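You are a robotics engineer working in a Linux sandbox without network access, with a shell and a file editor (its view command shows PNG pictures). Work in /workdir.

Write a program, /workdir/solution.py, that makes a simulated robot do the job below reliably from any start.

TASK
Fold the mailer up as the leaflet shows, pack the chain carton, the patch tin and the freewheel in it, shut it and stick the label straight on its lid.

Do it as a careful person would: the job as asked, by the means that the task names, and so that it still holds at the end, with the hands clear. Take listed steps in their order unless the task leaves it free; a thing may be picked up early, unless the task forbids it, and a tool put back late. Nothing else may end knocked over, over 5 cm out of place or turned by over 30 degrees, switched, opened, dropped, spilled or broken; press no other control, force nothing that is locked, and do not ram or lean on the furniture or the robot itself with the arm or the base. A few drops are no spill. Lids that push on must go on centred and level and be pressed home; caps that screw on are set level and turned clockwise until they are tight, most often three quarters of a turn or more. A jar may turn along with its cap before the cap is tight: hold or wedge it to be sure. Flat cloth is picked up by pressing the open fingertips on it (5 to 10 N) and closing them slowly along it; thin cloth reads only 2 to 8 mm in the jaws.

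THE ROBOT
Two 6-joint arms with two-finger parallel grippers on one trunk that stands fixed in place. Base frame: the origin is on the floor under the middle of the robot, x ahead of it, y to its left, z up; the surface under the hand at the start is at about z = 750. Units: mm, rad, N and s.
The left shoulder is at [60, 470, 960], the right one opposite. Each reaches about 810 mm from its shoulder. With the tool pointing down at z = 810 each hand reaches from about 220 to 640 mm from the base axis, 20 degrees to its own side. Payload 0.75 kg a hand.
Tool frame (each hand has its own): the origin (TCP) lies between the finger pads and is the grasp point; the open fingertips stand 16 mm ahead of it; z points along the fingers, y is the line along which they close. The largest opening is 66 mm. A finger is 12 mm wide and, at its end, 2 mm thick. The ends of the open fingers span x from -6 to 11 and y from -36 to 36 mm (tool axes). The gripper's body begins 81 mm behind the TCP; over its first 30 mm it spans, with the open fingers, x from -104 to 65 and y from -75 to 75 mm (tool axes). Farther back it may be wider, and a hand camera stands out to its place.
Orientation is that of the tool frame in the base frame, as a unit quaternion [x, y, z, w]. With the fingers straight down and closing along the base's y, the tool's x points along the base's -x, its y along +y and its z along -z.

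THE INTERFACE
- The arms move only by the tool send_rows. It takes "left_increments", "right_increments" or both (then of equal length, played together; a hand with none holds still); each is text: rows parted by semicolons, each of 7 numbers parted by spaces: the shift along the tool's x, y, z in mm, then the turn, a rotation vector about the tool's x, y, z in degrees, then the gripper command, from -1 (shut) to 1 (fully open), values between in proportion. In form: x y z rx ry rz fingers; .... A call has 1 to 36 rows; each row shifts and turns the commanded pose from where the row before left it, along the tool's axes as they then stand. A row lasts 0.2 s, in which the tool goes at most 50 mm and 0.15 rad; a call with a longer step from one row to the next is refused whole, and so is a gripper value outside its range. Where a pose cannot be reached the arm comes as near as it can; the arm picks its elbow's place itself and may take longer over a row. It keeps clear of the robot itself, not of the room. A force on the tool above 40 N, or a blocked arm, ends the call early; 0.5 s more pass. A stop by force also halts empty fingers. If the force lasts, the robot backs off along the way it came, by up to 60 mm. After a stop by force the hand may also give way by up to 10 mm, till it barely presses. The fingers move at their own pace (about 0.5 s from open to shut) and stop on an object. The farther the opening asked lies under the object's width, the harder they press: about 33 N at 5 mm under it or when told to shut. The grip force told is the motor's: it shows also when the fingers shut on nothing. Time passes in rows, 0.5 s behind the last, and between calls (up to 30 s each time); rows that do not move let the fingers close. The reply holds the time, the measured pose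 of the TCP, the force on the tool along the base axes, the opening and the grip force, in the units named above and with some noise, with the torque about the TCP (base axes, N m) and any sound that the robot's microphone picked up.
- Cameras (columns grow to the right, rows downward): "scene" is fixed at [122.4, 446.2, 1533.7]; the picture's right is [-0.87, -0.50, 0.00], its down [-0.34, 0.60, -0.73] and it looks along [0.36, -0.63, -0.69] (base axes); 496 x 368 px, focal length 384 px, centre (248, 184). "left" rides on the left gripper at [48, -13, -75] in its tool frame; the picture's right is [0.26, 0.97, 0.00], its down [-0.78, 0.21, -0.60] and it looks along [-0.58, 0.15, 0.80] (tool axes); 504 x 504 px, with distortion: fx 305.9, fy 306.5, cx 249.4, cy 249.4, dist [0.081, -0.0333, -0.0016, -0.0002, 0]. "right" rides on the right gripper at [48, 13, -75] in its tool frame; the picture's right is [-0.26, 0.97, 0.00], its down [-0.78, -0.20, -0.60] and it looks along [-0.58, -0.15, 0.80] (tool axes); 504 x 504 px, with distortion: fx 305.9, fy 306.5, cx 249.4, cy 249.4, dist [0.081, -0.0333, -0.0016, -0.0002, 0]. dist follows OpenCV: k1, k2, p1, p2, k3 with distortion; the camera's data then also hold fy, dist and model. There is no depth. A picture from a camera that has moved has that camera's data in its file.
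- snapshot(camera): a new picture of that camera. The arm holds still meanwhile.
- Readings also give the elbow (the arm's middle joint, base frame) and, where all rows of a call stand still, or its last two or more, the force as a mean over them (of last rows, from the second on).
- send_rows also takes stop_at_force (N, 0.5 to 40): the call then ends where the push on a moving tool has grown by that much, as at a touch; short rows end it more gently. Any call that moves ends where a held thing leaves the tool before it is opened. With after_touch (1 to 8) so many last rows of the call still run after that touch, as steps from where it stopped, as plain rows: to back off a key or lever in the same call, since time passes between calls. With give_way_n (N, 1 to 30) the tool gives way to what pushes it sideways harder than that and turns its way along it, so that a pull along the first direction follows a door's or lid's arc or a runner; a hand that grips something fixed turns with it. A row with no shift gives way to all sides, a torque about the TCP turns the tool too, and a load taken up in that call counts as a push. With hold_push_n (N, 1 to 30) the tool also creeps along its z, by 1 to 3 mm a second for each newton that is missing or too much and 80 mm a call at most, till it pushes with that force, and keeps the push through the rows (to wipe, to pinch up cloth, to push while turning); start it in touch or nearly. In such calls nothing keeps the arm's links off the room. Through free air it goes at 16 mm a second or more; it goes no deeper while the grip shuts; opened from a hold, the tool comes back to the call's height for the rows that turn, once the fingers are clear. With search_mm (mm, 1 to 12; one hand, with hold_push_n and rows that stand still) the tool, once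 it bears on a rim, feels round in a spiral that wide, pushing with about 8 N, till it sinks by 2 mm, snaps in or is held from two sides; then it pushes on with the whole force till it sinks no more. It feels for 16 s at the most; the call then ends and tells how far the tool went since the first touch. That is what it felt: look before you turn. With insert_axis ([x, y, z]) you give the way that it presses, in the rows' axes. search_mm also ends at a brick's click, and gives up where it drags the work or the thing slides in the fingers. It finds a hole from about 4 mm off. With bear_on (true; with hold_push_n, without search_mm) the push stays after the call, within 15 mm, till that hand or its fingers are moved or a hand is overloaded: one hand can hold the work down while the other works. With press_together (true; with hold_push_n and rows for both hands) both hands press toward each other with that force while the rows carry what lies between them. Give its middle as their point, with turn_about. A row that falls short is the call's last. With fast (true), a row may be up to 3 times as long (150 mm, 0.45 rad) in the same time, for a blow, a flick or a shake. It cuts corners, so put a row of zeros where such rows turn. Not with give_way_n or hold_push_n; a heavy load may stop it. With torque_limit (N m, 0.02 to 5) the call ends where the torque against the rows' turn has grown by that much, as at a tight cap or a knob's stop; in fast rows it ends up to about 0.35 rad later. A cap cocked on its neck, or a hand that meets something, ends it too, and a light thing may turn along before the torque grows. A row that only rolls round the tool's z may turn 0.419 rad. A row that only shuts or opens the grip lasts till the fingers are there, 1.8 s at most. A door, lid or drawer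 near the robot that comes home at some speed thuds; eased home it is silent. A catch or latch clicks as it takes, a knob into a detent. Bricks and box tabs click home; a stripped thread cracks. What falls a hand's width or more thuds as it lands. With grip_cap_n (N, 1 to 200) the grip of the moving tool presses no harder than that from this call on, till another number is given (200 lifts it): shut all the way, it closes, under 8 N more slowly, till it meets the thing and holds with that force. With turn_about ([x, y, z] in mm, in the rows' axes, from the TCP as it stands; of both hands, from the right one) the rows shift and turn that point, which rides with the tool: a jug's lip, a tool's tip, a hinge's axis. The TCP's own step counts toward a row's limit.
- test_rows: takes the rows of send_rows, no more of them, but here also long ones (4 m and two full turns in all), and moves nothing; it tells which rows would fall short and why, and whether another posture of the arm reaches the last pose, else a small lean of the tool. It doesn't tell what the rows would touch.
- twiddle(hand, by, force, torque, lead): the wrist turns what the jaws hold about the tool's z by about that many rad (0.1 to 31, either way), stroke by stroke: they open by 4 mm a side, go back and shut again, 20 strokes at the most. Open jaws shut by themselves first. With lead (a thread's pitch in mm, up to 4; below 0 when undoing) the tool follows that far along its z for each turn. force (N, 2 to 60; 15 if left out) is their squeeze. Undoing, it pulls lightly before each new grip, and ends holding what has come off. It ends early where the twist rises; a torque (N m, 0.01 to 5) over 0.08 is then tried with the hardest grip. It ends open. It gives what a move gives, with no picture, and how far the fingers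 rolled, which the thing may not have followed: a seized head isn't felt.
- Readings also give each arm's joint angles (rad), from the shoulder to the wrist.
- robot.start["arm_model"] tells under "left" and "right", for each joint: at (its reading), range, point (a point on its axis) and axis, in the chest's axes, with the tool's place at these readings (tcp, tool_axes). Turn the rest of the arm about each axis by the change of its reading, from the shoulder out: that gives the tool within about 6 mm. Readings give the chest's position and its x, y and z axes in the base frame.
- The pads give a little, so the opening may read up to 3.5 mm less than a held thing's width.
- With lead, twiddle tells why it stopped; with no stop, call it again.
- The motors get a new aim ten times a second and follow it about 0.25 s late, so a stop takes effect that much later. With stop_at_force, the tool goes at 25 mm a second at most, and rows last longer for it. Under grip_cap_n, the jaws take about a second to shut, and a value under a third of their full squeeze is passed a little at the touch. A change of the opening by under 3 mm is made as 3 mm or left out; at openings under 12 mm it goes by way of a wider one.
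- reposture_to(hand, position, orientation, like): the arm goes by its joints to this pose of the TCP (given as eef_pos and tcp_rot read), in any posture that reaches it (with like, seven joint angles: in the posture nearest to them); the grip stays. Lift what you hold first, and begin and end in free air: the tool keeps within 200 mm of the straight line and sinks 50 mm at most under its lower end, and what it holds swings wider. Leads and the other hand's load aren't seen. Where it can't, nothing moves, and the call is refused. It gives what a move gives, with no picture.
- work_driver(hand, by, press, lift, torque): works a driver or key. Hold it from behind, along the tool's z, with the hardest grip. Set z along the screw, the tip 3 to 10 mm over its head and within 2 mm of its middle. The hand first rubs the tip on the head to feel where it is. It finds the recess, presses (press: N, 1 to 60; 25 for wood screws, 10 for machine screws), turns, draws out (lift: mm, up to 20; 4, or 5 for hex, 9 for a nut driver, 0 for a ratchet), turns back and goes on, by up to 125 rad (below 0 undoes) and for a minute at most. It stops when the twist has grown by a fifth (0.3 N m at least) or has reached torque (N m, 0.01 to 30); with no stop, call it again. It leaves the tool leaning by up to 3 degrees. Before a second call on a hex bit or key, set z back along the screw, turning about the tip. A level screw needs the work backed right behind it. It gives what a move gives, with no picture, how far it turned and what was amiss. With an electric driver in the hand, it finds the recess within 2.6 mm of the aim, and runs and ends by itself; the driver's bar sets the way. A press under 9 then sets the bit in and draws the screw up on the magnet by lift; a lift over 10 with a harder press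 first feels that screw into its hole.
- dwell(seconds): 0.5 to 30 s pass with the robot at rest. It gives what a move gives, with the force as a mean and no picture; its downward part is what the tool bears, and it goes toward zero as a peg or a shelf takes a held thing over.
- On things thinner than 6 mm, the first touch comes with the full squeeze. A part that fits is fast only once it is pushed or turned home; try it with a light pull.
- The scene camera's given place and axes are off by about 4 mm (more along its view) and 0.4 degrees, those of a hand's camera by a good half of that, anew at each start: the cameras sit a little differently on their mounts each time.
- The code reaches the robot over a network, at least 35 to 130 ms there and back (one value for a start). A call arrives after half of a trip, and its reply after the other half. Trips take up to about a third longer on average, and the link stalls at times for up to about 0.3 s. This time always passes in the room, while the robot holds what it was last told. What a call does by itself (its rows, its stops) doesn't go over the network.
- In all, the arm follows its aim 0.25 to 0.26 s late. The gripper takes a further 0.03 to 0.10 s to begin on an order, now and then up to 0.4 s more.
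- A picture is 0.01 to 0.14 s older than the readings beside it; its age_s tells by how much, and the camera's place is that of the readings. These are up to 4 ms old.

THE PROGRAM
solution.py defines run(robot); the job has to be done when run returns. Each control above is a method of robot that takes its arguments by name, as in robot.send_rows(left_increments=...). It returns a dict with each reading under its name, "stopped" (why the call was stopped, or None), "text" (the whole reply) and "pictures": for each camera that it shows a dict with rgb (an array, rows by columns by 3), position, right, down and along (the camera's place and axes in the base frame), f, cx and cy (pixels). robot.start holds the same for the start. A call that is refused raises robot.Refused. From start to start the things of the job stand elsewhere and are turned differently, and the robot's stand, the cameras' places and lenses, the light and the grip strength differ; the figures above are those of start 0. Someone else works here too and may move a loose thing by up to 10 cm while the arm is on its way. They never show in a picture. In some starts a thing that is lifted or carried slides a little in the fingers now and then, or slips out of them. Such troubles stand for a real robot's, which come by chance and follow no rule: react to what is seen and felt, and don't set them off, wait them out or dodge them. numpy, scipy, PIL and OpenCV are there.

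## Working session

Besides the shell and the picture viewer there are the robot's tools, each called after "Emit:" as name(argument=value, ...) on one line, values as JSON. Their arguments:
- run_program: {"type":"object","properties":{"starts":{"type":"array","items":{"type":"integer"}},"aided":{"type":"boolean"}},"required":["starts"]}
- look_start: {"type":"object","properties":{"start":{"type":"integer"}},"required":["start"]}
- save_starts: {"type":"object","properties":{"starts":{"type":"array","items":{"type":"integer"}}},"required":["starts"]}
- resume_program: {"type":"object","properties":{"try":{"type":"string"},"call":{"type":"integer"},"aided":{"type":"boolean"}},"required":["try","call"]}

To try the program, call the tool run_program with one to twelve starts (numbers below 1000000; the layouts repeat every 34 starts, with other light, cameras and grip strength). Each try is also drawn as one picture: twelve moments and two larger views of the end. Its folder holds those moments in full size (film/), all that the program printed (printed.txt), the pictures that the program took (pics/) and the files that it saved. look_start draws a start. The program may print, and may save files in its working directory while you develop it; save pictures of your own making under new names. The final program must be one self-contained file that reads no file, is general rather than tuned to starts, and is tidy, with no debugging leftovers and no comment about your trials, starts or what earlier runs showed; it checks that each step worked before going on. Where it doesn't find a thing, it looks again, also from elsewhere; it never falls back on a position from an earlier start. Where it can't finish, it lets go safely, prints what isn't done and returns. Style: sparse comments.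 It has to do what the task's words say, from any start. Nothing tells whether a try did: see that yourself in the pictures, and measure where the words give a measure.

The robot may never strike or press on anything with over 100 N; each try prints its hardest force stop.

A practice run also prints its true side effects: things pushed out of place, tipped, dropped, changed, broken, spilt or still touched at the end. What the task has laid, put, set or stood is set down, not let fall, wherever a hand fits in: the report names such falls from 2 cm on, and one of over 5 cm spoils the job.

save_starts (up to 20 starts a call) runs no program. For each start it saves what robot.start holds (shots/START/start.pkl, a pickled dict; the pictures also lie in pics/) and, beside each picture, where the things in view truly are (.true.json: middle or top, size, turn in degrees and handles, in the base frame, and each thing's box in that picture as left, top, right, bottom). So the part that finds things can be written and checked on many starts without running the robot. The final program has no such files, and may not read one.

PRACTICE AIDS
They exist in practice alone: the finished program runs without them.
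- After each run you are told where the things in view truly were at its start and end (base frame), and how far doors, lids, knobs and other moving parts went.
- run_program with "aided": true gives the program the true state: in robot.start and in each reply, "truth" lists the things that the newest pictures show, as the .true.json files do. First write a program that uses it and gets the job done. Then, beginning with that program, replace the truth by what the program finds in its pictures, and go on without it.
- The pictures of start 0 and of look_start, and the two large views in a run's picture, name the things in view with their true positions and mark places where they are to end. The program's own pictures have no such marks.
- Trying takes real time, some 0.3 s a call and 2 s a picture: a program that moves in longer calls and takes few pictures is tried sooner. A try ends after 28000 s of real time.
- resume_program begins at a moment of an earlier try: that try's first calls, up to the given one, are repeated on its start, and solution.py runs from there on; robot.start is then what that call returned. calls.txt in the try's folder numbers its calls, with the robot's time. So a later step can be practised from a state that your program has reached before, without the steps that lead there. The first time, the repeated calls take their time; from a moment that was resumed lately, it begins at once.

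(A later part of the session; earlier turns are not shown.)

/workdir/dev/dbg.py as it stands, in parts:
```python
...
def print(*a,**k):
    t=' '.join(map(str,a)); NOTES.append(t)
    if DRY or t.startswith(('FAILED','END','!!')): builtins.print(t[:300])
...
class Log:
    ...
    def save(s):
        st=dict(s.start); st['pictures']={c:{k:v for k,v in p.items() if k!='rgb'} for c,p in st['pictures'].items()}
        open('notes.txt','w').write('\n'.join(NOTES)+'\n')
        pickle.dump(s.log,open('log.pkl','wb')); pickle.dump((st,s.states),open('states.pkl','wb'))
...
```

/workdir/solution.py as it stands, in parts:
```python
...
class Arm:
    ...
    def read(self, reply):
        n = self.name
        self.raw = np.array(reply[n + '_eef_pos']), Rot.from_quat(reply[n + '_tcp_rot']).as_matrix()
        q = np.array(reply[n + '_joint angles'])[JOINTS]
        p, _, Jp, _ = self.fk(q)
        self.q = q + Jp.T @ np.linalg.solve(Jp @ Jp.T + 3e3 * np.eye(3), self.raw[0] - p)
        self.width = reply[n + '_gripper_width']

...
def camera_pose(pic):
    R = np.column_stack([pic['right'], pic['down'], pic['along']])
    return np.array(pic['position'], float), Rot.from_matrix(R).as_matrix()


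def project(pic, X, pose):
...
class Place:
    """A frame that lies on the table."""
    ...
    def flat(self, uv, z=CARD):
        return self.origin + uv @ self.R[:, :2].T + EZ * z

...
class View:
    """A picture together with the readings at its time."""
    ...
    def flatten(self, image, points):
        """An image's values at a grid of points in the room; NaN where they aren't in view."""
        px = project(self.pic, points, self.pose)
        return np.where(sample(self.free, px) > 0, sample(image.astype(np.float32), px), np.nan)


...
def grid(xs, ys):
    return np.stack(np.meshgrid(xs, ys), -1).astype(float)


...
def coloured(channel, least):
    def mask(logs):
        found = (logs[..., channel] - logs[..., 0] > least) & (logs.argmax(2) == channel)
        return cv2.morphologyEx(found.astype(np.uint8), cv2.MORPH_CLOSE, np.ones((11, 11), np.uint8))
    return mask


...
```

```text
truly, parts that move: mailer left lid wing turns from 90 (shut) to 0 (open) degrees: 0 at the start, -0.2 to 163 on the way, 97.3 at the end; mailer left back ear turns from 90 (shut) to 0 (open) degrees: 0 at the start, -0.1 to 172 on the way, 89.5 at the end; mailer right back ear turns from 90 (shut) to 0 (open) degrees: 0 at the start, -0.1 to 172 on the way, 89.5 at the end; mailer right outer wall turns from 90 (shut) to 0 (open) degrees: -0 at the start, -0.1 to 90.8 on the way, 89.6 at the end; mailer right wall top turns from 90 (shut) to 0 (open) degrees: 0 at the start, -0.5 to 99.2 on the way, 89 at the end; mailer right lid wing turns from 90 (shut) to 0 (open) degrees: 0 at the start, -4.8 to 103.7 on the way, 89 at the end; mailer back wall turns from 90 (shut) to 0 (open) degrees: -0 at the start, -0.1 to 91.2 on the way, 90.9 at the end; mailer right inner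 wall turns from 90 (shut) to 0 (open) degrees: 0 at the start, 0 to 110.1 on the way, 90.4 at the end
Trying again: the chain carton has slipped out.
The mailer is folded, packed, shut and labelled.

start 402: the program ran to its end; ended at 1318 s after 480 calls; force stops 0; side effects: none; picture: runs/179_start402/film.png
truly, at the start (base frame, mm): mailer middle [322.0, -151.0, 751.0], turned -88.0 degrees; chain carton middle [511.0, 102.0, 759.0], turned -170.0 degrees; patch tin middle [308.0, 213.0, 758.0], turned 15.0 degrees; freewheel middle [404.0, 311.0, 758.0], turned -5.0 degrees; label middle [433.0, -515.0, 825.0], turned -71.0 degrees; mailer right back ear middle [412.0, -263.0, 751.0], turned to 0.0 degrees (shut 90.0, open 0.0); mailer back wall middle [410.0, -148.0, 751.0], turned to -0.0 degrees (shut 90.0, open 0.0); mailer right lid wing middle [500.0, -250.0, 751.0], turned to 0.0 degrees (shut 90.0, open 0.0); mailer lid middle [496.0, -145.0, 751.0], turned to -0.0 degrees (shut 90.0, open 0.0); mailer right outer wall middle [326.0, -276.0, 751.0], turned to -0.0 degrees (shut 90.0, open 0.0); mailer right wall top middle [327.0, -310.0, 751.0], turned to 0.0 degrees (shut 90.0, open 0.0); mailer left inner wall middle [316.0, 43.0, 751.0], turned to 0.0 degrees (shut 90.0, open 0.0); mailer left wall top middle [317.0, 9.0, 751.0], turned to 0.0 degrees (shut 90.0, open 0.0); mailer right inner wall middle [328.0, -345.0, 751.0], turned to 0.0 degrees (shut 90.0, open 0.0); mailer left outer wall middle [318.0, -26.0, 751.0], turned to -0.0 degrees (shut 90.0, open 0.0); mailer tuck flap middle [579.0, -142.0, 751.0], turned to -0.0 degrees (shut 90.0, open 0.0)
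truly, at the end (base frame, mm): mailer middle [377.0, -24.0, 751.0], turned -75.0 degrees; label middle [384.0, -46.0, 814.0], turned -75.0 degrees; mailer right wall top middle [401.0, -111.0, 815.0], turned to 86.3 degrees (shut 90.0, open 0.0); mailer right outer wall middle [402.0, -114.0, 783.0], turned to 89.6 degrees (shut 90.0, open 0.0); mailer right lid wing middle [400.0, -103.0, 789.0], turned to 89.0 degrees (shut 90.0, open 0.0); mailer right inner wall middle [400.0, -107.0, 784.0], turned to 93.1 degrees (shut 90.0, open 0.0); mailer left wall top middle [353.0, 63.0, 814.0], turned to 93.4 degrees (shut 90.0, open 0.0); mailer left outer wall middle [353.0, 66.0, 783.0], turned to 89.6 degrees (shut 90.0, open 0.0); mailer left inner wall middle [354.0, 60.0, 783.0], turned to 85.9 degrees (shut 90.0, open 0.0); mailer left lid wing middle [357.0, 53.0, 789.0], turned to 95.5 degrees (shut 90.0, open 0.0); mailer lid middle [378.0, -24.0, 812.0], turned to 91.3 degrees (shut 90.0, open 0.0); mailer front wall middle [322.0, -39.0, 783.0], turned to 89.3 degrees (shut 90.0, open 0.0); mailer back wall middle [431.0, -9.0, 783.0], turned to 91.1 degrees (shut 90.0, open 0.0); label feeder middle [471.0, -502.0, 787.0], turned -71.0 degrees; mailer leaflet middle [781.0, -228.0, 883.0], turned -86.0 degrees
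truly, parts that move: mailer right back ear turns from 90 (shut) to 0 (open) degrees: 0 at the start, -0.1 to 172 on the way, 89.7 at the end; mailer back wall turns from 90 (shut) to 0 (open) degrees: -0 at the start, -0.1 to 92.4 on the way, 91.1 at the end; mailer right lid wing turns from 90 (shut) to 0 (open) degrees: 0 at the start, -5.1 to 100.3 on the way, 89 at the end; mailer lid turns from 90 (shut) to 0 (open) degrees: -0 at the start, -29.8 to 91.5 on the way, 91.3 at the end; mailer right outer wall turns from 90 (shut) to 0 (open) degrees: -0 at the start, -0 to 91 on the way, 89.6 at the end; mailer right wall top turns from 90 (shut) to 0 (open) degrees: 0 at the start, -0.8 to 98.9 on the way, 86.3 at the end; mailer left inner wall turns from 90 (shut) to 0 (open) degrees: 0 at the start, 0 to 110.6 on the way, 85.9 at the end; mailer left wall top turns from 90 (shut) to 0 (open) degrees: 0 at the start, -0.1 to 99.2 on the way, 93.4 at the end
The mailer is folded, packed, shut and labelled.

start 403: the program ran to its end; ended at 1501 s after 551 calls; force stops 0; side effects: none; picture: runs/179_start403/film.png
truly, at the start (base frame, mm): mailer middle [308.0, -129.0, 751.0], turned -100.0 degrees; chain carton middle [505.0, 176.0, 759.0], turned 30.0 degrees; mailer inside top [312.0, -129.0, 753.0], turned -100.0 degrees; patch tin middle [336.0, 324.0, 758.0], turned -144.0 degrees; freewheel middle [271.0, 162.0, 758.0], turned 32.0 degrees; label middle [535.0, -447.0, 825.0], turned -78.0 degrees; mailer left inner wall middle [342.0, 62.0, 751.0], turned to 0.0 degrees (shut 90.0, open 0.0); mailer left wall top middle [336.0, 29.0, 751.0], turned to 0.0 degrees (shut 90.0, open 0.0); mailer left outer wall middle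 [330.0, -6.0, 751.0], turned to -0.0 degrees (shut 90.0, open 0.0); mailer left front ear middle [243.0, 0.0, 751.0], turned to -0.0 degrees (shut 90.0, open 0.0); mailer left back ear middle [413.0, -31.0, 751.0], turned to 0.0 degrees (shut 90.0, open 0.0); mailer right outer wall middle [286.0, -252.0, 751.0], turned to -0.0 degrees (shut 90.0, open 0.0); mailer back wall middle [395.0, -144.0, 751.0], turned to -0.0 degrees (shut 90.0, open 0.0); mailer right back ear middle [373.0, -257.0, 751.0], turned to 0.0 degrees (shut 90.0, open 0.0); mailer right wall top middle [280.0, -286.0, 751.0], turned to 0.0 degrees (shut 90.0, open 0.0); mailer front wall middle [222.0, -113.0, 751.0], turned to 0.0 degrees (shut 90.0, open 0.0)
truly, at the end (base frame, mm): label middle [390.0, -46.0, 814.0], turned -81.0 degrees; mailer right wall top middle [395.0, -116.0, 815.0], turned to 84.6 degrees (shut 90.0, open 0.0); mailer right outer wall middle [395.0, -119.0, 783.0], turned to 89.6 degrees (shut 90.0, open 0.0); mailer right lid wing middle [395.0, -108.0, 789.0], turned to 89.0 degrees (shut 90.0, open 0.0); mailer right inner wall middle [394.0, -112.0, 784.0], turned to 94.7 degrees (shut 90.0, open 0.0); mailer left wall top middle [371.0, 63.0, 815.0], turned to 80.7 degrees (shut 90.0, open 0.0); mailer left outer wall middle [371.0, 67.0, 783.0], turned to 89.6 degrees (shut 90.0, open 0.0); mailer left inner wall middle [372.0, 60.0, 785.0], turned to 98.6 degrees (shut 90.0, open 0.0); mailer lid middle [383.0, -26.0, 812.0], turned to 91.5 degrees (shut 90.0, open 0.0); mailer front wall middle [327.0, -34.0, 783.0], turned to 89.4 degrees (shut 90.0, open 0.0); mailer tuck flap middle [330.0, -33.0, 782.0], turned to 88.1 degrees (shut 90.0, open 0.0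); mailer back wall middle [438.0, -19.0, 783.0], turned to 90.9 degrees (shut 90.0, open 0.0); label feeder middle [575.0, -439.0, 787.0], turned -78.0 degrees; mailer leaflet middle [713.0, -130.0, 883.0], turned -93.0 degrees
truly, parts that move: mailer left inner wall turns from 90 (shut) to 0 (open) degrees: 0 at the start, 0 to 111 on the way, 98.6 at the end; mailer left wall top turns from 90 (shut) to 0 (open) degrees: 0 at the start, -0.1 to 98.3 on the way, 80.7 at the end; mailer left outer wall turns from 90 (shut) to 0 (open) degrees: -0 at the start, -0 to 90.4 on the way, 89.6 at the end; mailer left front ear turns from 90 (shut) to 0 (open) degrees: -0 at the start, -44.8 to 151.8 on the way, 89.5 at the end; mailer left back ear turns from 90 (shut) to 0 (open) degrees: 0 at the start, 0 to 172 on the way, 89.5 at the end; mailer right outer wall turns from 90 (shut) to 0 (open) degrees: -0 at the start, -0 to 90.9 on the way, 89.6 at the end; mailer back wall turns from 90 (shut) to 0 (open) degrees: -0 at the start, -0.1 to 91.2 on the way, 90.9 at the end; mailer right back ear turns from 90 (shut) to 0 (open) degrees: 0 at the start, -0.1 to 172 on the way, 89.5 at the end
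Trying again: the chain carton has slipped out.
The mailer is folded, packed, shut and labelled.

start 404: the program ran to its end; ended at 1340 s after 483 calls; force stops 0; side effects: none; picture: runs/179_start404/film.png
truly, at the start (base frame, mm): mailer middle [360.0, -77.0, 751.0], turned -104.0 degrees; chain carton middle [411.0, 224.0, 759.0], turned 28.0 degrees; mailer inside top [364.0, -78.0, 753.0], turned -104.0 degrees; patch tin middle [269.0, 327.0, 758.0], turned -152.0 degrees; freewheel middle [287.0, 192.0, 758.0], turned 59.0 degrees; label middle [482.0, -358.0, 825.0], turned -78.0 degrees; mailer front wall middle [275.0, -56.0, 751.0], turned to 0.0 degrees (shut 90.0, open 0.0); mailer right outer wall middle [331.0, -198.0, 751.0], turned to -0.0 degrees (shut 90.0, open 0.0); mailer back wall middle [446.0, -98.0, 751.0], turned to -0.0 degrees (shut 90.0, open 0.0); mailer right front ear middle [249.0, -168.0, 751.0], turned to -0.0 degrees (shut 90.0, open 0.0); mailer right back ear middle [417.0, -209.0, 751.0], turned to 0.0 degrees (shut 90.0, open 0.0); mailer right wall top middle [323.0, -232.0, 751.0], turned to 0.0 degrees (shut 90.0, open 0.0); mailer left outer wall middle [389.0, 45.0, 751.0], turned to -0.0 degrees (shut 90.0, open 0.0); mailer right inner wall middle [314.0, -266.0, 751.0], turned to 0.0 degrees (shut 90.0, open 0.0); mailer left front ear middle [303.0, 55.0, 751.0], turned to -0.0 degrees (shut 90.0, open 0.0); mailer left inner wall middle [406.0, 112.0, 751.0], turned to 0.0 degrees (shut 90.0, open 0.0)
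truly, at the end (base frame, mm): label middle [387.0, -46.0, 814.0], turned -92.0 degrees; mailer right wall top middle [381.0, -117.0, 815.0], turned to 85.9 degrees (shut 90.0, open 0.0); mailer right outer wall middle [381.0, -121.0, 783.0], turned to 89.6 degrees (shut 90.0, open 0.0); mailer right inner wall middle [381.0, -114.0, 784.0], turned to 93.4 degrees (shut 90.0, open 0.0); mailer right lid wing middle [383.0, -110.0, 789.0], turned to 89.0 degrees (shut 90.0, open 0.0); mailer left wall top middle [388.0, 63.0, 815.0], turned to 87.3 degrees (shut 90.0, open 0.0); label feeder middle [523.0, -349.0, 787.0], turned -78.0 degrees; mailer left outer wall middle [388.0, 66.0, 783.0], turned to 89.6 degrees (shut 90.0, open 0.0); mailer left inner wall middle [388.0, 59.0, 784.0], turned to 92.0 degrees (shut 90.0, open 0.0); mailer left lid wing middle [389.0, 51.0, 789.0], turned to 98.4 degrees (shut 90.0, open 0.0); mailer lid middle [385.0, -27.0, 812.0], turned to 91.5 degrees (shut 90.0, open 0.0); mailer front wall middle [328.0, -25.0, 783.0], turned to 89.4 degrees (shut 90.0, open 0.0); mailer tuck flap middle [331.0, -25.0, 782.0], turned to 88.1 degrees (shut 90.0, open 0.0); mailer back wall middle [441.0, -29.0, 783.0], turned to 91.0 degrees (shut 90.0, open 0.0)
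truly, parts that move: mailer front wall turns from 90 (shut) to 0 (open) degrees: 0 at the start, 0 to 156 on the way, 89.4 at the end; mailer right outer wall turns from 90 (shut) to 0 (open) degrees: -0 at the start, -0.1 to 91 on the way, 89.6 at the end; mailer back wall turns from 90 (shut) to 0 (open) degrees: -0 at the start, -0 to 91.2 on the way, 91 at the end; mailer right front ear turns from 90 (shut) to 0 (open) degrees: -0 at the start, -62 to 153 on the way, 89.5 at the end; mailer right back ear turns from 90 (shut) to 0 (open) degrees: 0 at the start, -0.1 to 172 on the way, 89.5 at the end; mailer right wall top turns from 90 (shut) to 0 (open) degrees: 0 at the start, -1 to 98.3 on the way, 85.9 at the end; mailer left outer wall turns from 90 (shut) to 0 (open) degrees: -0 at the start, -0 to 90.4 on the way, 89.6 at the end; mailer right inner wall turns from 90 (shut) to 0 (open) degrees: 0 at the start, 0 to 109.1 on the way, 93.4 at the end
The mailer is folded, packed, shut and labelled.

start 405: the program ran to its end; ended at 1420 s after 521 calls; force stops 0; side effects: none; picture: runs/179_start405/film.png
truly, at the start (base frame, mm): mailer middle [253.0, -145.0, 751.0], turned -99.0 degrees; chain carton middle [482.0, 60.0, 759.0], turned 132.0 degrees; mailer inside top [257.0, -145.0, 753.0], turned -99.0 degrees; patch tin middle [522.0, 202.0, 758.0], turned -163.0 degrees; freewheel middle [278.0, 139.0, 758.0], turned 103.0 degrees; label middle [443.0, -397.0, 825.0], turned -94.0 degrees; label feeder middle [484.0, -400.0, 787.0], turned -94.0 degrees; mailer right lid wing middle [409.0, -276.0, 751.0], turned to 0.0 degrees (shut 90.0, open 0.0); mailer right back ear middle [320.0, -272.0, 751.0],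 turned to 0.0 degrees (shut 90.0, open 0.0); mailer left inner wall middle [284.0, 47.0, 751.0], turned to 0.0 degrees (shut 90.0, open 0.0); mailer tuck flap middle [507.0, -186.0, 751.0], turned to -0.0 degrees (shut 90.0, open 0.0); mailer left wall top middle [279.0, 13.0, 751.0], turned to 0.0 degrees (shut 90.0, open 0.0); mailer lid middle [425.0, -172.0, 751.0], turned to -0.0 degrees (shut 90.0, open 0.0); mailer left outer wall middle [273.0, -21.0, 751.0], turned to -0.0 degrees (shut 90.0, open 0.0); mailer left front ear middle [186.0, -17.0, 751.0], turned to -0.0 degrees (shut 90.0, open 0.0); mailer left back ear middle [357.0, -45.0, 751.0], turned to 0.0 degrees (shut 90.0, open 0.0)
truly, at the end (base frame, mm): label middle [382.0, -44.0, 814.0], turned -92.0 degrees; mailer right wall top middle [378.0, -116.0, 814.0], turned to 91.6 degrees (shut 90.0, open 0.0); mailer right outer wall middle [378.0, -120.0, 783.0], turned to 89.6 degrees (shut 90.0, open 0.0); mailer right lid wing middle [380.0, -108.0, 789.0], turned to 89.0 degrees (shut 90.0, open 0.0); mailer right inner wall middle [378.0, -112.0, 783.0], turned to 87.7 degrees (shut 90.0, open 0.0); mailer left wall top middle [381.0, 64.0, 815.0], turned to 87.0 degrees (shut 90.0, open 0.0); label feeder middle [484.0, -400.0, 787.0], turned -94.0 degrees; mailer left outer wall middle [382.0, 67.0, 783.0], turned to 89.6 degrees (shut 90.0, open 0.0); mailer left inner wall middle [381.0, 60.0, 784.0], turned to 92.3 degrees (shut 90.0, open 0.0); mailer left lid wing middle [383.0, 53.0, 789.0], turned to 97.1 degrees (shut 90.0, open 0.0); mailer lid middle [380.0, -26.0, 812.0], turned to 91.5 degrees (shut 90.0, open 0.0); mailer front wall middle [323.0, -25.0, 783.0], turned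 to 89.4 degrees (shut 90.0, open 0.0); mailer tuck flap middle [326.0, -25.0, 782.0], turned to 88.1 degrees (shut 90.0, open 0.0); mailer back wall middle [436.0, -27.0, 783.0], turned to 90.9 degrees (shut 90.0, open 0.0); mailer leaflet middle [715.0, -97.0, 883.0], turned -95.0 degrees
truly, parts that move: mailer right lid wing turns from 90 (shut) to 0 (open) degrees: 0 at the start, -5.2 to 100.6 on the way, 89 at the end; mailer right back ear turns from 90 (shut) to 0 (open) degrees: 0 at the start, -0.1 to 172 on the way, 89.5 at the end; mailer left inner wall turns from 90 (shut) to 0 (open) degrees: 0 at the start, 0 to 108.9 on the way, 92.3 at the end; mailer tuck flap turns from 90 (shut) to 0 (open) degrees: -0 at the start, -2.7 to 115.7 on the way, 88.1 at the end; mailer left wall top turns from 90 (shut) to 0 (open) degrees: 0 at the start, -0.1 to 99.7 on the way, 87 at the end; mailer lid turns from 90 (shut) to 0 (open) degrees: -0 at the start, -30.7 to 91.5 on the way, 91.5 at the end; mailer left outer wall turns from 90 (shut) to 0 (open) degrees: -0 at the start, -0 to 90.4 on the way, 89.6 at the end; mailer left front ear turns from 90 (shut) to 0 (open) degrees: -0 at the start, -55.5 to 152.2 on the way, 89.5 at the end
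Trying again: the freewheel is no longer where it was.
The mailer is folded, packed, shut and labelled.

start 406: the program ran to its end; ended at 1409 s after 517 calls; force stops 0; side effects: none; picture: runs/179_start406/film.png
truly, at the start (base frame, mm): mailer middle [345.0, -165.0, 751.0], turned -78.0 degrees; chain carton middle [554.0, 107.0, 759.0], turned -68.0 degrees; mailer inside top [349.0, -164.0, 753.0], turned -78.0 degrees; patch tin middle [456.0, 100.0, 758.0], turned -14.0 degrees; freewheel middle [283.0, 135.0, 758.0], turned 164.0 degrees; label middle [387.0, -493.0, 825.0], turned -100.0 degrees; mailer right outer wall middle [372.0, -287.0, 751.0], turned to -0.0 degrees (shut 90.0, open 0.0); mailer left inner wall middle [303.0, 25.0, 751.0], turned to 0.0 degrees (shut 90.0, open 0.0); mailer right front ear middle [285.0, -296.0, 751.0], turned to -0.0 degrees (shut 90.0, open 0.0); mailer right wall top middle [379.0, -321.0, 751.0], turned to 0.0 degrees (shut 90.0, open 0.0); mailer front wall middle [259.0, -184.0, 751.0], turned to 0.0 degrees (shut 90.0, open 0.0); mailer right back ear middle [454.0, -258.0, 751.0], turned to 0.0 degrees (shut 90.0, open 0.0); mailer left wall top middle [310.0, -9.0, 751.0], turned to 0.0 degrees (shut 90.0, open 0.0); mailer back wall middle [431.0, -146.0, 751.0], turned to -0.0 degrees (shut 90.0, open 0.0); mailer right inner wall middle [387.0, -354.0, 751.0], turned to 0.0 degrees (shut 90.0, open 0.0); mailer left outer wall middle [318.0, -43.0, 751.0], turned to -0.0 degrees (shut 90.0, open 0.0)
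truly, at the end (base frame, mm): label middle [387.0, -45.0, 814.0], turned -91.0 degrees; mailer right wall top middle [381.0, -119.0, 815.0], turned to 85.9 degrees (shut 90.0, open 0.0); mailer right outer wall middle [381.0, -122.0, 783.0], turned to 89.6 degrees (shut 90.0, open 0.0); mailer right lid wing middle [382.0, -111.0, 789.0], turned to 89.0 degrees (shut 90.0, open 0.0); mailer right inner wall middle [381.0, -115.0, 784.0], turned to 93.5 degrees (shut 90.0, open 0.0); mailer left wall top middle [385.0, 62.0, 814.0], turned to 93.0 degrees (shut 90.0, open 0.0); mailer left outer wall middle [385.0, 65.0, 783.0], turned to 89.6 degrees (shut 90.0, open 0.0); mailer left inner wall middle [385.0, 58.0, 783.0], turned to 86.4 degrees (shut 90.0, open 0.0); mailer left lid wing middle [386.0, 50.0, 789.0], turned to 98.0 degrees (shut 90.0, open 0.0); mailer lid middle [384.0, -29.0, 812.0], turned to 91.5 degrees (shut 90.0, open 0.0); mailer front wall middle [326.0, -27.0, 783.0], turned to 89.4 degrees (shut 90.0, open 0.0); mailer tuck flap middle [329.0, -27.0, 782.0], turned to 88.1 degrees (shut 90.0, open 0.0); mailer back wall middle [439.0, -30.0, 783.0], turned to 90.9 degrees (shut 90.0, open 0.0); label feeder middle [428.0, -500.0, 787.0], turned -100.0 degrees; mailer leaflet middle [758.0, -219.0, 883.0], turned -98.0 degrees
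truly, parts that move: mailer right outer wall turns from 90 (shut) to 0 (open) degrees: -0 at the start, -0.1 to 91 on the way, 89.6 at the end; mailer left inner wall turns from 90 (shut) to 0 (open) degrees: 0 at the start, 0 to 110.9 on the way, 86.4 at the end; mailer right front ear turns from 90 (shut) to 0 (open) degrees: -0 at the start, -47.6 to 153.7 on the way, 89.5 at the end; mailer right wall top turns from 90 (shut) to 0 (open) degrees: 0 at the start, -1 to 98.5 on the way, 85.9 at the end; mailer front wall turns from 90 (shut) to 0 (open) degrees: 0 at the start, 0 to 151.8 on the way, 89.4 at the end; mailer right back ear turns from 90 (shut) to 0 (open) degrees: 0 at the start, -0.1 to 172 on the way, 89.6 at the end; mailer left wall top turns from 90 (shut) to 0 (open) degrees: 0 at the start, -1.1 to 98.2 on the way, 93 at the end; mailer back wall turns from 90 (shut) to 0 (open) degrees: -0 at the start, -0.1 to 92.4 on the way, 90.9 at the end
The mailer is folded, packed, shut and labelled.

start 407: the program ran to its end; ended at 1330 s after 479 calls; force stops 0; side effects: none; picture: runs/179_start407/film.png
truly, at the start (base frame, mm): mailer middle [329.0, -145.0, 751.0], turned -118.0 degrees; chain carton middle [473.0, 114.0, 759.0], turned -71.0 degrees; mailer inside top [332.0, -147.0, 753.0], turned -118.0 degrees; patch tin middle [609.0, 244.0, 758.0], turned 51.0 degrees; freewheel middle [275.0, 234.0, 758.0], turned -99.0 degrees; label middle [536.0, -489.0, 825.0], turned -115.0 degrees; mailer front wall middle [251.0, -104.0, 751.0], turned to 0.0 degrees (shut 90.0, open 0.0); mailer back wall middle [407.0, -186.0, 751.0], turned to -0.0 degrees (shut 90.0, open 0.0); mailer left front ear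 middle [306.0, -3.0, 751.0], turned to -0.0 degrees (shut 90.0, open 0.0); mailer right outer wall middle [271.0, -255.0, 751.0], turned to -0.0 degrees (shut 90.0, open 0.0); mailer right front ear middle [199.0, -206.0, 751.0], turned to -0.0 degrees (shut 90.0, open 0.0); mailer right back ear middle [352.0, -287.0, 751.0], turned to 0.0 degrees (shut 90.0, open 0.0); mailer right wall top middle [254.0, -286.0, 751.0], turned to 0.0 degrees (shut 90.0, open 0.0); mailer left outer wall middle [387.0, -34.0, 751.0], turned to -0.0 degrees (shut 90.0, open 0.0); mailer left inner wall middle [420.0, 27.0, 751.0], turned to 0.0 degrees (shut 90.0, open 0.0); mailer left wall top middle [404.0, -3.0, 751.0], turned to 0.0 degrees (shut 90.0, open 0.0)
truly, at the end (base frame, mm): mailer middle [381.0, -25.0, 751.0], turned -90.0 degrees; label middle [384.0, -48.0, 814.0], turned -90.0 degrees; mailer right wall top middle [381.0, -115.0, 815.0], turned to 82.5 degrees (shut 90.0, open 0.0); mailer right outer wall middle [381.0, -118.0, 783.0], turned to 89.6 degrees (shut 90.0, open 0.0); mailer right inner wall middle [381.0, -111.0, 784.0], turned to 96.8 degrees (shut 90.0, open 0.0); mailer right lid wing middle [382.0, -107.0, 789.0], turned to 89.0 degrees (shut 90.0, open 0.0); mailer left wall top middle [381.0, 65.0, 815.0], turned to 88.2 degrees (shut 90.0, open 0.0); mailer left outer wall middle [381.0, 69.0, 783.0], turned to 89.6 degrees (shut 90.0, open 0.0); mailer left inner wall middle [381.0, 62.0, 784.0], turned to 91.1 degrees (shut 90.0, open 0.0); mailer left lid wing middle [382.0, 54.0, 789.0], turned to 97.9 degrees (shut 90.0, open 0.0); mailer lid middle [382.0, -25.0, 812.0], turned to 91.5 degrees (shut 90.0, open 0.0); mailer front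 wall middle [324.0, -25.0, 783.0], turned to 89.4 degrees (shut 90.0, open 0.0); mailer tuck flap middle [327.0, -25.0, 782.0], turned to 88.1 degrees (shut 90.0, open 0.0); mailer back wall middle [437.0, -25.0, 783.0], turned to 90.9 degrees (shut 90.0, open 0.0); label feeder middle [573.0, -507.0, 787.0], turned -115.0 degrees; mailer leaflet middle [767.0, -174.0, 883.0], turned -87.0 degrees
truly, parts that move: mailer front wall turns from 90 (shut) to 0 (open) degrees: 0 at the start, 0 to 153.7 on the way, 89.4 at the end; mailer back wall turns from 90 (shut) to 0 (open) degrees: -0 at the start, -0.1 to 91.8 on the way, 90.9 at the end; mailer left front ear turns from 90 (shut) to 0 (open) degrees: -0 at the start, -55.4 to 151.6 on the way, 89.5 at the end; mailer right outer wall turns from 90 (shut) to 0 (open) degrees: -0 at the start, -0.1 to 91 on the way, 89.6 at the end; mailer right front ear turns from 90 (shut) to 0 (open) degrees: -0 at the start, -54.4 to 154.3 on the way, 89.5 at the end; mailer right back ear turns from 90 (shut) to 0 (open) degrees: 0 at the start, -0.1 to 172 on the way, 89.5 at the end; mailer right wall top turns from 90 (shut) to 0 (open) degrees: 0 at the start, -0.8 to 98.2 on the way, 82.5 at the end; mailer left outer wall turns from 90 (shut) to 0 (open) degrees: -0 at the start, -0 to 90.4 on the way, 89.6 at the end
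The mailer is folded, packed, shut and labelled.

start 408: the program ran to its end; ended at 1447 s after 524 calls; force stops 0; side effects: none; picture: runs/179_start408/film.png
truly, at the start (base frame, mm): mailer middle [431.0, -256.0, 751.0], turned -90.0 degrees; chain carton middle [341.0, 152.0, 759.0], turned -83.0 degrees; mailer inside top [435.0, -256.0, 753.0], turned -90.0 degrees; patch tin middle [535.0, 88.0, 758.0], turned 38.0 degrees; freewheel middle [519.0, -25.0, 758.0], turned 11.0 degrees; label middle [598.0, -476.0, 825.0], turned -91.0 degrees; mailer right front ear middle [345.0, -371.0, 751.0], turned to -0.0 degrees (shut 90.0, open 0.0); mailer right outer wall middle [432.0, -381.0, 751.0], turned to -0.0 degrees (shut 90.0, open 0.0); mailer right wall top middle [432.0, -416.0, 751.0], turned to 0.0 degrees (shut 90.0, open 0.0); mailer right inner wall middle [432.0, -450.0, 751.0], turned to 0.0 degrees (shut 90.0, open 0.0); mailer front wall middle [344.0, -256.0, 751.0], turned to 0.0 degrees (shut 90.0, open 0.0); mailer right back ear middle [518.0, -371.0, 751.0], turned to 0.0 degrees (shut 90.0, open 0.0); mailer back wall middle [520.0, -256.0, 751.0], turned to -0.0 degrees (shut 90.0, open 0.0); mailer left front ear middle [345.0, -141.0, 751.0], turned to -0.0 degrees (shut 90.0, open 0.0); mailer right lid wing middle [606.0, -361.0, 751.0], turned to 0.0 degrees (shut 90.0, open 0.0); mailer left outer wall middle [431.0, -131.0, 751.0], turned to -0.0 degrees (shut 90.0, open 0.0)
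truly, at the end (base frame, mm): mailer middle [383.0, -29.0, 751.0], turned -90.0 degrees; label middle [386.0, -51.0, 814.0], turned -89.0 degrees; mailer right wall top middle [383.0, -120.0, 815.0], turned to 86.3 degrees (shut 90.0, open 0.0); mailer right outer wall middle [383.0, -123.0, 783.0], turned to 89.6 degrees (shut 90.0, open 0.0); mailer right lid wing middle [384.0, -112.0, 789.0], turned to 89.0 degrees (shut 90.0, open 0.0); mailer right inner wall middle [383.0, -116.0, 784.0], turned to 93.1 degrees (shut 90.0, open 0.0); mailer left wall top middle [383.0, 61.0, 815.0], turned to 88.4 degrees (shut 90.0, open 0.0); mailer left outer wall middle [383.0, 64.0, 783.0], turned to 89.6 degrees (shut 90.0, open 0.0); mailer left inner wall middle [383.0, 57.0, 784.0], turned to 90.9 degrees (shut 90.0, open 0.0); mailer left lid wing middle [384.0, 49.0, 789.0], turned to 97.9 degrees (shut 90.0, open 0.0); mailer lid middle [383.0, -29.0, 812.0], turned to 91.5 degrees (shut 90.0, open 0.0); mailer front wall middle [326.0, -29.0, 783.0], turned to 89.4 degrees (shut 90.0, open 0.0); mailer tuck flap middle [329.0, -29.0, 782.0], turned to 88.1 degrees (shut 90.0, open 0.0); mailer back wall middle [439.0, -29.0, 783.0], turned to 90.9 degrees (shut 90.0, open 0.0); label feeder middle [639.0, -477.0, 787.0], turned -91.0 degrees
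truly, parts that move: mailer right front ear turns from 90 (shut) to 0 (open) degrees: -0 at the start, -49.6 to 153.4 on the way, 89.5 at the end; mailer right outer wall turns from 90 (shut) to 0 (open) degrees: -0 at the start, -0.1 to 91.1 on the way, 89.6 at the end; mailer right wall top turns from 90 (shut) to 0 (open) degrees: 0 at the start, -0.8 to 98.1 on the way, 86.3 at the end; mailer right inner wall turns from 90 (shut) to 0 (open) degrees: 0 at the start, 0 to 110.8 on the way, 93.1 at the end; mailer front wall turns from 90 (shut) to 0 (open) degrees: 0 at the start, 0 to 152.4 on the way, 89.4 at the end; mailer right back ear turns from 90 (shut) to 0 (open) degrees: 0 at the start, -0.1 to 172 on the way, 89.7 at the end; mailer back wall turns from 90 (shut) to 0 (open) degrees: -0 at the start, -0.1 to 92.4 on the way, 90.9 at the end; mailer left front ear turns from 90 (shut) to 0 (open) degrees: -0 at the start, -50.9 to 150.1 on the way, 89.5 at the end
The mailer is folded, packed, shut and labelled.

start 409: the program ran to its end; ended at 1346 s after 493 calls; force stops 0; side effects: none; picture: runs/179_start409/film.png
truly, at the start (base frame, mm): mailer middle [314.0, -102.0, 751.0], turned -92.0 degrees; chain carton middle [556.0, 174.0, 759.0], turned 26.0 degrees; mailer inside top [318.0, -102.0, 753.0], turned -92.0 degrees; patch tin middle [273.0, 184.0, 758.0], turned 103.0 degrees; freewheel middle [395.0, 204.0, 758.0], turned 118.0 degrees; label middle [508.0, -374.0, 825.0], turned -80.0 degrees; mailer left inner wall middle [320.0, 92.0, 751.0], turned to 0.0 degrees (shut 90.0, open 0.0); mailer left wall top middle [319.0, 58.0, 751.0], turned to 0.0 degrees (shut 90.0, open 0.0); mailer right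 back ear middle [397.0, -220.0, 751.0], turned to 0.0 degrees (shut 90.0, open 0.0); mailer right outer wall middle [310.0, -227.0, 751.0], turned to -0.0 degrees (shut 90.0, open 0.0); mailer left outer wall middle [318.0, 23.0, 751.0], turned to -0.0 degrees (shut 90.0, open 0.0); mailer back wall middle [402.0, -105.0, 751.0], turned to -0.0 degrees (shut 90.0, open 0.0); mailer right wall top middle [309.0, -262.0, 751.0], turned to 0.0 degrees (shut 90.0, open 0.0); mailer left back ear middle [404.0, 10.0, 751.0], turned to 0.0 degrees (shut 90.0, open 0.0); mailer right lid wing middle [486.0, -212.0, 751.0], turned to 0.0 degrees (shut 90.0, open 0.0); mailer right inner wall middle [308.0, -296.0, 751.0], turned to 0.0 degrees (shut 90.0, open 0.0)
truly, at the end (base frame, mm): mailer middle [380.0, -27.0, 751.0], turned -90.0 degrees; label middle [382.0, -46.0, 814.0], turned -90.0 degrees; mailer right wall top middle [380.0, -117.0, 815.0], turned to 86.9 degrees (shut 90.0, open 0.0); mailer right outer wall middle [380.0, -121.0, 783.0], turned to 89.6 degrees (shut 90.0, open 0.0); mailer right lid wing middle [381.0, -110.0, 789.0], turned to 89.0 degrees (shut 90.0, open 0.0); mailer right inner wall middle [380.0, -114.0, 784.0], turned to 92.4 degrees (shut 90.0, open 0.0); mailer left wall top middle [381.0, 63.0, 815.0], turned to 84.3 degrees (shut 90.0, open 0.0); mailer left outer wall middle [381.0, 66.0, 783.0], turned to 89.6 degrees (shut 90.0, open 0.0); mailer left inner wall middle [381.0, 59.0, 784.0], turned to 95.0 degrees (shut 90.0, open 0.0); mailer left lid wing middle [382.0, 51.0, 789.0], turned to 98.5 degrees (shut 90.0, open 0.0); mailer lid middle [381.0, -27.0, 812.0], turned to 91.5 degrees (shut 90.0, open 0.0); label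 feeder middle [549.0, -367.0, 787.0], turned -80.0 degrees; mailer front wall middle [323.0, -27.0, 783.0], turned to 89.4 degrees (shut 90.0, open 0.0); mailer tuck flap middle [326.0, -27.0, 782.0], turned to 88.1 degrees (shut 90.0, open 0.0); mailer back wall middle [436.0, -28.0, 783.0], turned to 90.9 degrees (shut 90.0, open 0.0); mailer leaflet middle [771.0, -91.0, 883.0], turned -87.0 degrees
truly, parts that move: mailer left inner wall turns from 90 (shut) to 0 (open) degrees: 0 at the start, 0 to 109.2 on the way, 95 at the end; mailer left wall top turns from 90 (shut) to 0 (open) degrees: 0 at the start, -0.1 to 99.6 on the way, 84.3 at the end; mailer right back ear turns from 90 (shut) to 0 (open) degrees: 0 at the start, -0.1 to 172 on the way, 89.5 at the end; mailer right outer wall turns from 90 (shut) to 0 (open) degrees: -0 at the start, -0.1 to 91 on the way, 89.6 at the end; mailer left outer wall turns from 90 (shut) to 0 (open) degrees: -0 at the start, -0 to 90.4 on the way, 89.6 at the end; mailer back wall turns from 90 (shut) to 0 (open) degrees: -0 at the start, -0.1 to 91.4 on the way, 90.9 at the end; mailer right wall top turns from 90 (shut) to 0 (open) degrees: 0 at the start, -0.8 to 98.7 on the way, 86.9 at the end; mailer left back ear turns from 90 (shut) to 0 (open) degrees: 0 at the start, 0 to 172 on the way, 89.5 at the end
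The mailer is folded, packed, shut and labelled.

start 410: the program ran to its end; ended at 1362 s after 487 calls; force stops 0; side effects: none; picture: runs/179_start410/film.png
truly, at the start (base frame, mm): mailer middle [324.0, -147.0, 751.0], turned -121.0 degrees; chain carton middle [341.0, 189.0, 759.0], turned 117.0 degrees; mailer inside top [328.0, -149.0, 753.0], turned -121.0 degrees; patch tin middle [461.0, 279.0, 758.0], turned 153.0 degrees; freewheel middle [591.0, 78.0, 758.0], turned -110.0 degrees; label middle [531.0, -399.0, 825.0], turned -118.0 degrees; mailer front wall middle [249.0, -102.0, 751.0], turned to 0.0 degrees (shut 90.0, open 0.0); mailer back wall middle [400.0, -192.0, 751.0], turned to -0.0 degrees (shut 90.0, open 0.0); mailer left front ear middle [308.0, -3.0, 751.0], turned to -0.0 degrees (shut 90.0, open 0.0); mailer left inner wall middle [423.0, 20.0, 751.0], turned to 0.0 degrees (shut 90.0, open 0.0); mailer left wall top middle [406.0, -9.0, 751.0], turned to 0.0 degrees (shut 90.0, open 0.0); mailer left outer wall middle [388.0, -39.0, 751.0], turned to -0.0 degrees (shut 90.0, open 0.0); mailer right outer wall middle [260.0, -254.0, 751.0], turned to -0.0 degrees (shut 90.0, open 0.0); mailer left back ear middle [457.0, -92.0, 751.0], turned to 0.0 degrees (shut 90.0, open 0.0); mailer right back ear middle [340.0, -290.0, 751.0], turned to 0.0 degrees (shut 90.0, open 0.0); mailer right wall top middle [242.0, -284.0, 751.0], turned to 0.0 degrees (shut 90.0, open 0.0)
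truly, at the end (base frame, mm): mailer middle [379.0, -22.0, 751.0], turned -90.0 degrees; label middle [382.0, -45.0, 814.0], turned -90.0 degrees; mailer right wall top middle [378.0, -113.0, 815.0], turned to 86.0 degrees (shut 90.0, open 0.0); mailer right outer wall middle [378.0, -116.0, 783.0], turned to 89.6 degrees (shut 90.0, open 0.0); mailer right lid wing middle [380.0, -105.0, 789.0], turned to 89.0 degrees (shut 90.0, open 0.0); mailer right inner wall middle [378.0, -109.0, 784.0], turned to 93.3 degrees (shut 90.0, open 0.0); mailer left wall top middle [379.0, 68.0, 814.0], turned to 90.9 degrees (shut 90.0, open 0.0); mailer left outer wall middle [379.0, 71.0, 783.0], turned to 89.6 degrees (shut 90.0, open 0.0); mailer left inner wall middle [379.0, 64.0, 783.0], turned to 88.5 degrees (shut 90.0, open 0.0); mailer left lid wing middle [381.0, 58.0, 789.0], turned to 95.2 degrees (shut 90.0, open 0.0); mailer lid middle [380.0, -22.0, 812.0], turned to 91.5 degrees (shut 90.0, open 0.0); mailer front wall middle [322.0, -22.0, 783.0], turned to 89.4 degrees (shut 90.0, open 0.0); mailer tuck flap middle [325.0, -22.0, 782.0], turned to 88.1 degrees (shut 90.0, open 0.0); mailer back wall middle [435.0, -23.0, 783.0], turned to 90.9 degrees (shut 90.0, open 0.0); label feeder middle [567.0, -419.0, 787.0], turned -119.0 degrees; mailer leaflet middle [778.0, -194.0, 883.0], turned -89.0 degrees
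truly, parts that move: mailer front wall turns from 90 (shut) to 0 (open) degrees: 0 at the start, -0.1 to 151.8 on the way, 89.4 at the end; mailer back wall turns from 90 (shut) to 0 (open) degrees: -0 at the start, -0.1 to 91.2 on the way, 90.9 at the end; mailer left front ear turns from 90 (shut) to 0 (open) degrees: -0 at the start, -49.1 to 151.8 on the way, 89.5 at the end; mailer left inner wall turns from 90 (shut) to 0 (open) degrees: 0 at the start, 0 to 111.2 on the way, 88.5 at the end; mailer left wall top turns from 90 (shut) to 0 (open) degrees: 0 at the start, -0.1 to 98.4 on the way, 90.9 at the end; mailer left outer wall turns from 90 (shut) to 0 (open) degrees: -0 at the start, -0 to 90.4 on the way, 89.6 at the end; mailer right outer wall turns from 90 (shut) to 0 (open) degrees: -0 at the start, -0.1 to 91 on the way, 89.6 at the end; mailer left back ear turns from 90 (shut) to 0 (open) degrees: 0 at the start, 0 to 172 on the way, 89.5 at the end
The mailer is folded, packed, shut and labelled.
```

```bash
cd /workdir && cmp solution.py runs/179_start399/solution.py && echo "solution.py is the one that ran" && python - <<'EOF'
from PIL import Image, ImageDraw
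import glob
W=Image.new('RGB',(4*400,3*330))
for i,d in enumerate(sorted(glob.glob('runs/179_start*'))):
    im=Image.open(sorted(glob.glob(d+'/film/*.png'))[-1]).convert('RGB')
    if i==0: print(im.size)
    im=im.crop((0,40,400,368)) if im.size==(496,368) else im.resize((400,330))
    ImageDraw.Draw(im).text((4,4),d[-3:],fill=(255,0,0))
    W.paste(im,((i%4)*400,(i//4)*330))
W.save('tmp/ends179.png')
EOF
grep -n "open(\|np.load\|pickle\|truth\|self.note\|imwrite\|TODO" solution.py; grep -n "#" solution.py; for s in 401 403; do ls runs/179_start$s/film | tr '\n' ' '; echo; done
```

```text
solution.py is the one that ran
(640, 400)
74:# The gripper's bulk behind its fingertips, as boxes in the tool's axes
229:# The flat blank in its own frame: x to the right, y towards the lid, in mm.
365:# A way is a list of steps (point, orientation, opening, push); what a step leaves out stays as it is.
744:# name: turns to try, then for finding and for fitting: what stands out, and pairs of points where it does and doesn't
901:# Joint angles from which the hand cameras look at the table
1019:        # A finger that sticks on the table is eased till it slides to the edge, and set down there
1192:        # A fingertip that slid down the raised card would drag it along, so the card is let down first
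1332:        # The pinched ear keeps the mailer from sliding sideways
1521:# size; place in the mailer as u, v, z and turn; the grip's offset, height, width and lean
1836:# A pinch on the label's free end: the fingertips' place on the label, and the fingers' angle to its length
00_0s.png 01_49s.png 02_90s.png 03_143s.png 04_213s.png 05_303s.png 06_497s.png 07_702s.png 08_913s.png 09_1067s.png 10_1253s.png 11_1400s.png 
00_0s.png 01_50s.png 02_106s.png 03_158s.png 04_221s.png 05_353s.png 06_491s.png 07_778s.png 08_912s.png 09_1069s.png 10_1319s.png 11_1501s.png 
```

View /workdir/tmp/ends179.png

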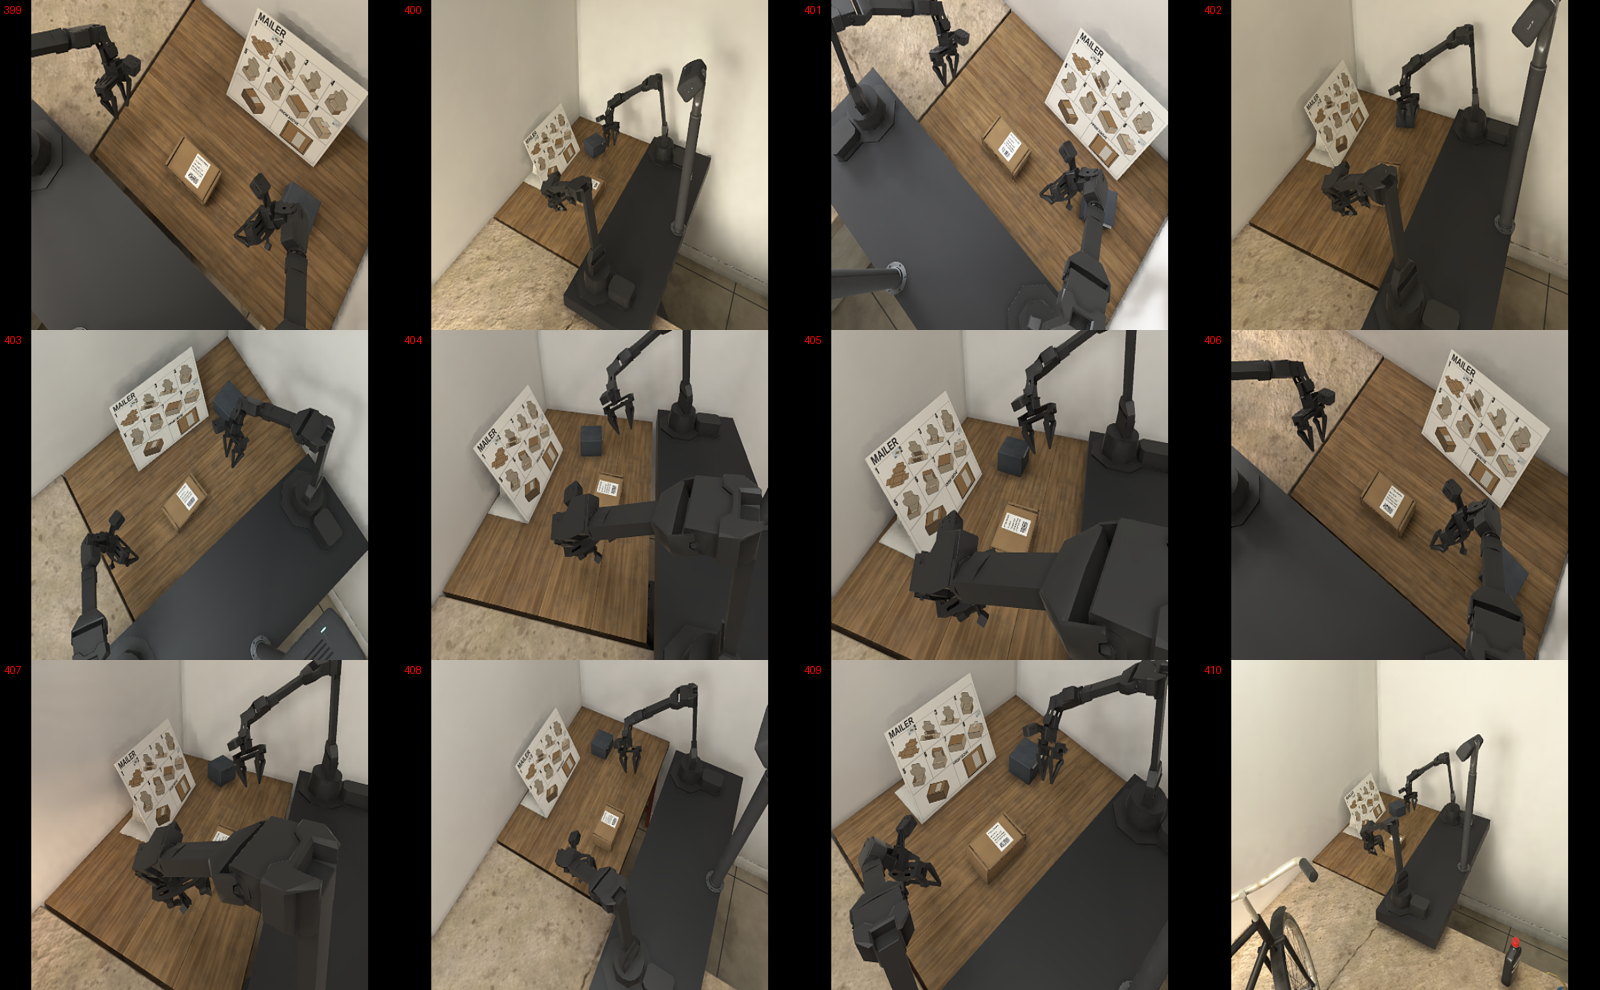

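```bash
cd /workdir && cat > tmp/sheet179.py <<'EOF'
import glob,json,numpy as np
from PIL import Image, ImageDraw
exec(open('solution.py').read())
def load(f):
    pic=json.load(open(f[:-4]+'.json')); pic['rgb']=np.array(Image.open(f).convert('RGB')); return pic
def crop(f,at,r):
    pic=load(f); x,y=project(pic,np.array([at],float),camera_pose(pic))[0]
    h=r*pic['f']/np.linalg.norm(np.array(pic['position'])-at)
    return Image.fromarray(pic['rgb']).crop((int(x-h),int(y-h),int(x+h),int(y+h))).resize((260,260),Image.LANCZOS)
W=Image.new('RGB',(6*260,6*260))
for i,d in enumerate(sorted(glob.glob('runs/179_start*'))):
    fs=sorted(f for f in glob.glob(d+'/pics/*.png') if 'scene' not in f)
    blue=[]
    for f in fs[len(fs)//2:]:
        pic=load(f); v=View(pic)
        pts=Place(350,-20,0).flat(grid(np.arange(-45,46,3),np.arange(-70,71,3)),35)
        m=lambda c,l: np.nansum(v.flatten(coloured(c,l)(v.logs),pts))
        blue.append((f,m(2,.1),m(1,.15)))
    packed=[b for b in blue if b[1]>120]
    first=max(packed[:3],key=lambda b:b[1])[0] if packed else fs[0]
    before=[b for b in blue if b[0]<packed[0][0] and b[2]>40][-2:] if packed else []
    second=max(before,key=lambda b:b[2])[0] if before else fs[0]
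    for k,(f,at) in enumerate(((second,(350,-20,770)),(first,(350,-20,780)),(fs[-1],(383,-27,812)))):
        im=crop(f,np.array(at),125); im=im.point(lambda p:min(255,int(255*(p/255)**.7)))
        ImageDraw.Draw(im).text((4,4),d[-3:]+' '+f.split('/')[-1][:-4],fill=(255,255,0))
        W.paste(im,(((i%2)*3+k)*260,(i//2)*260))
W.save('tmp/in179.png')
EOF
python tmp/sheet179.py
```

```text
(no output)
```

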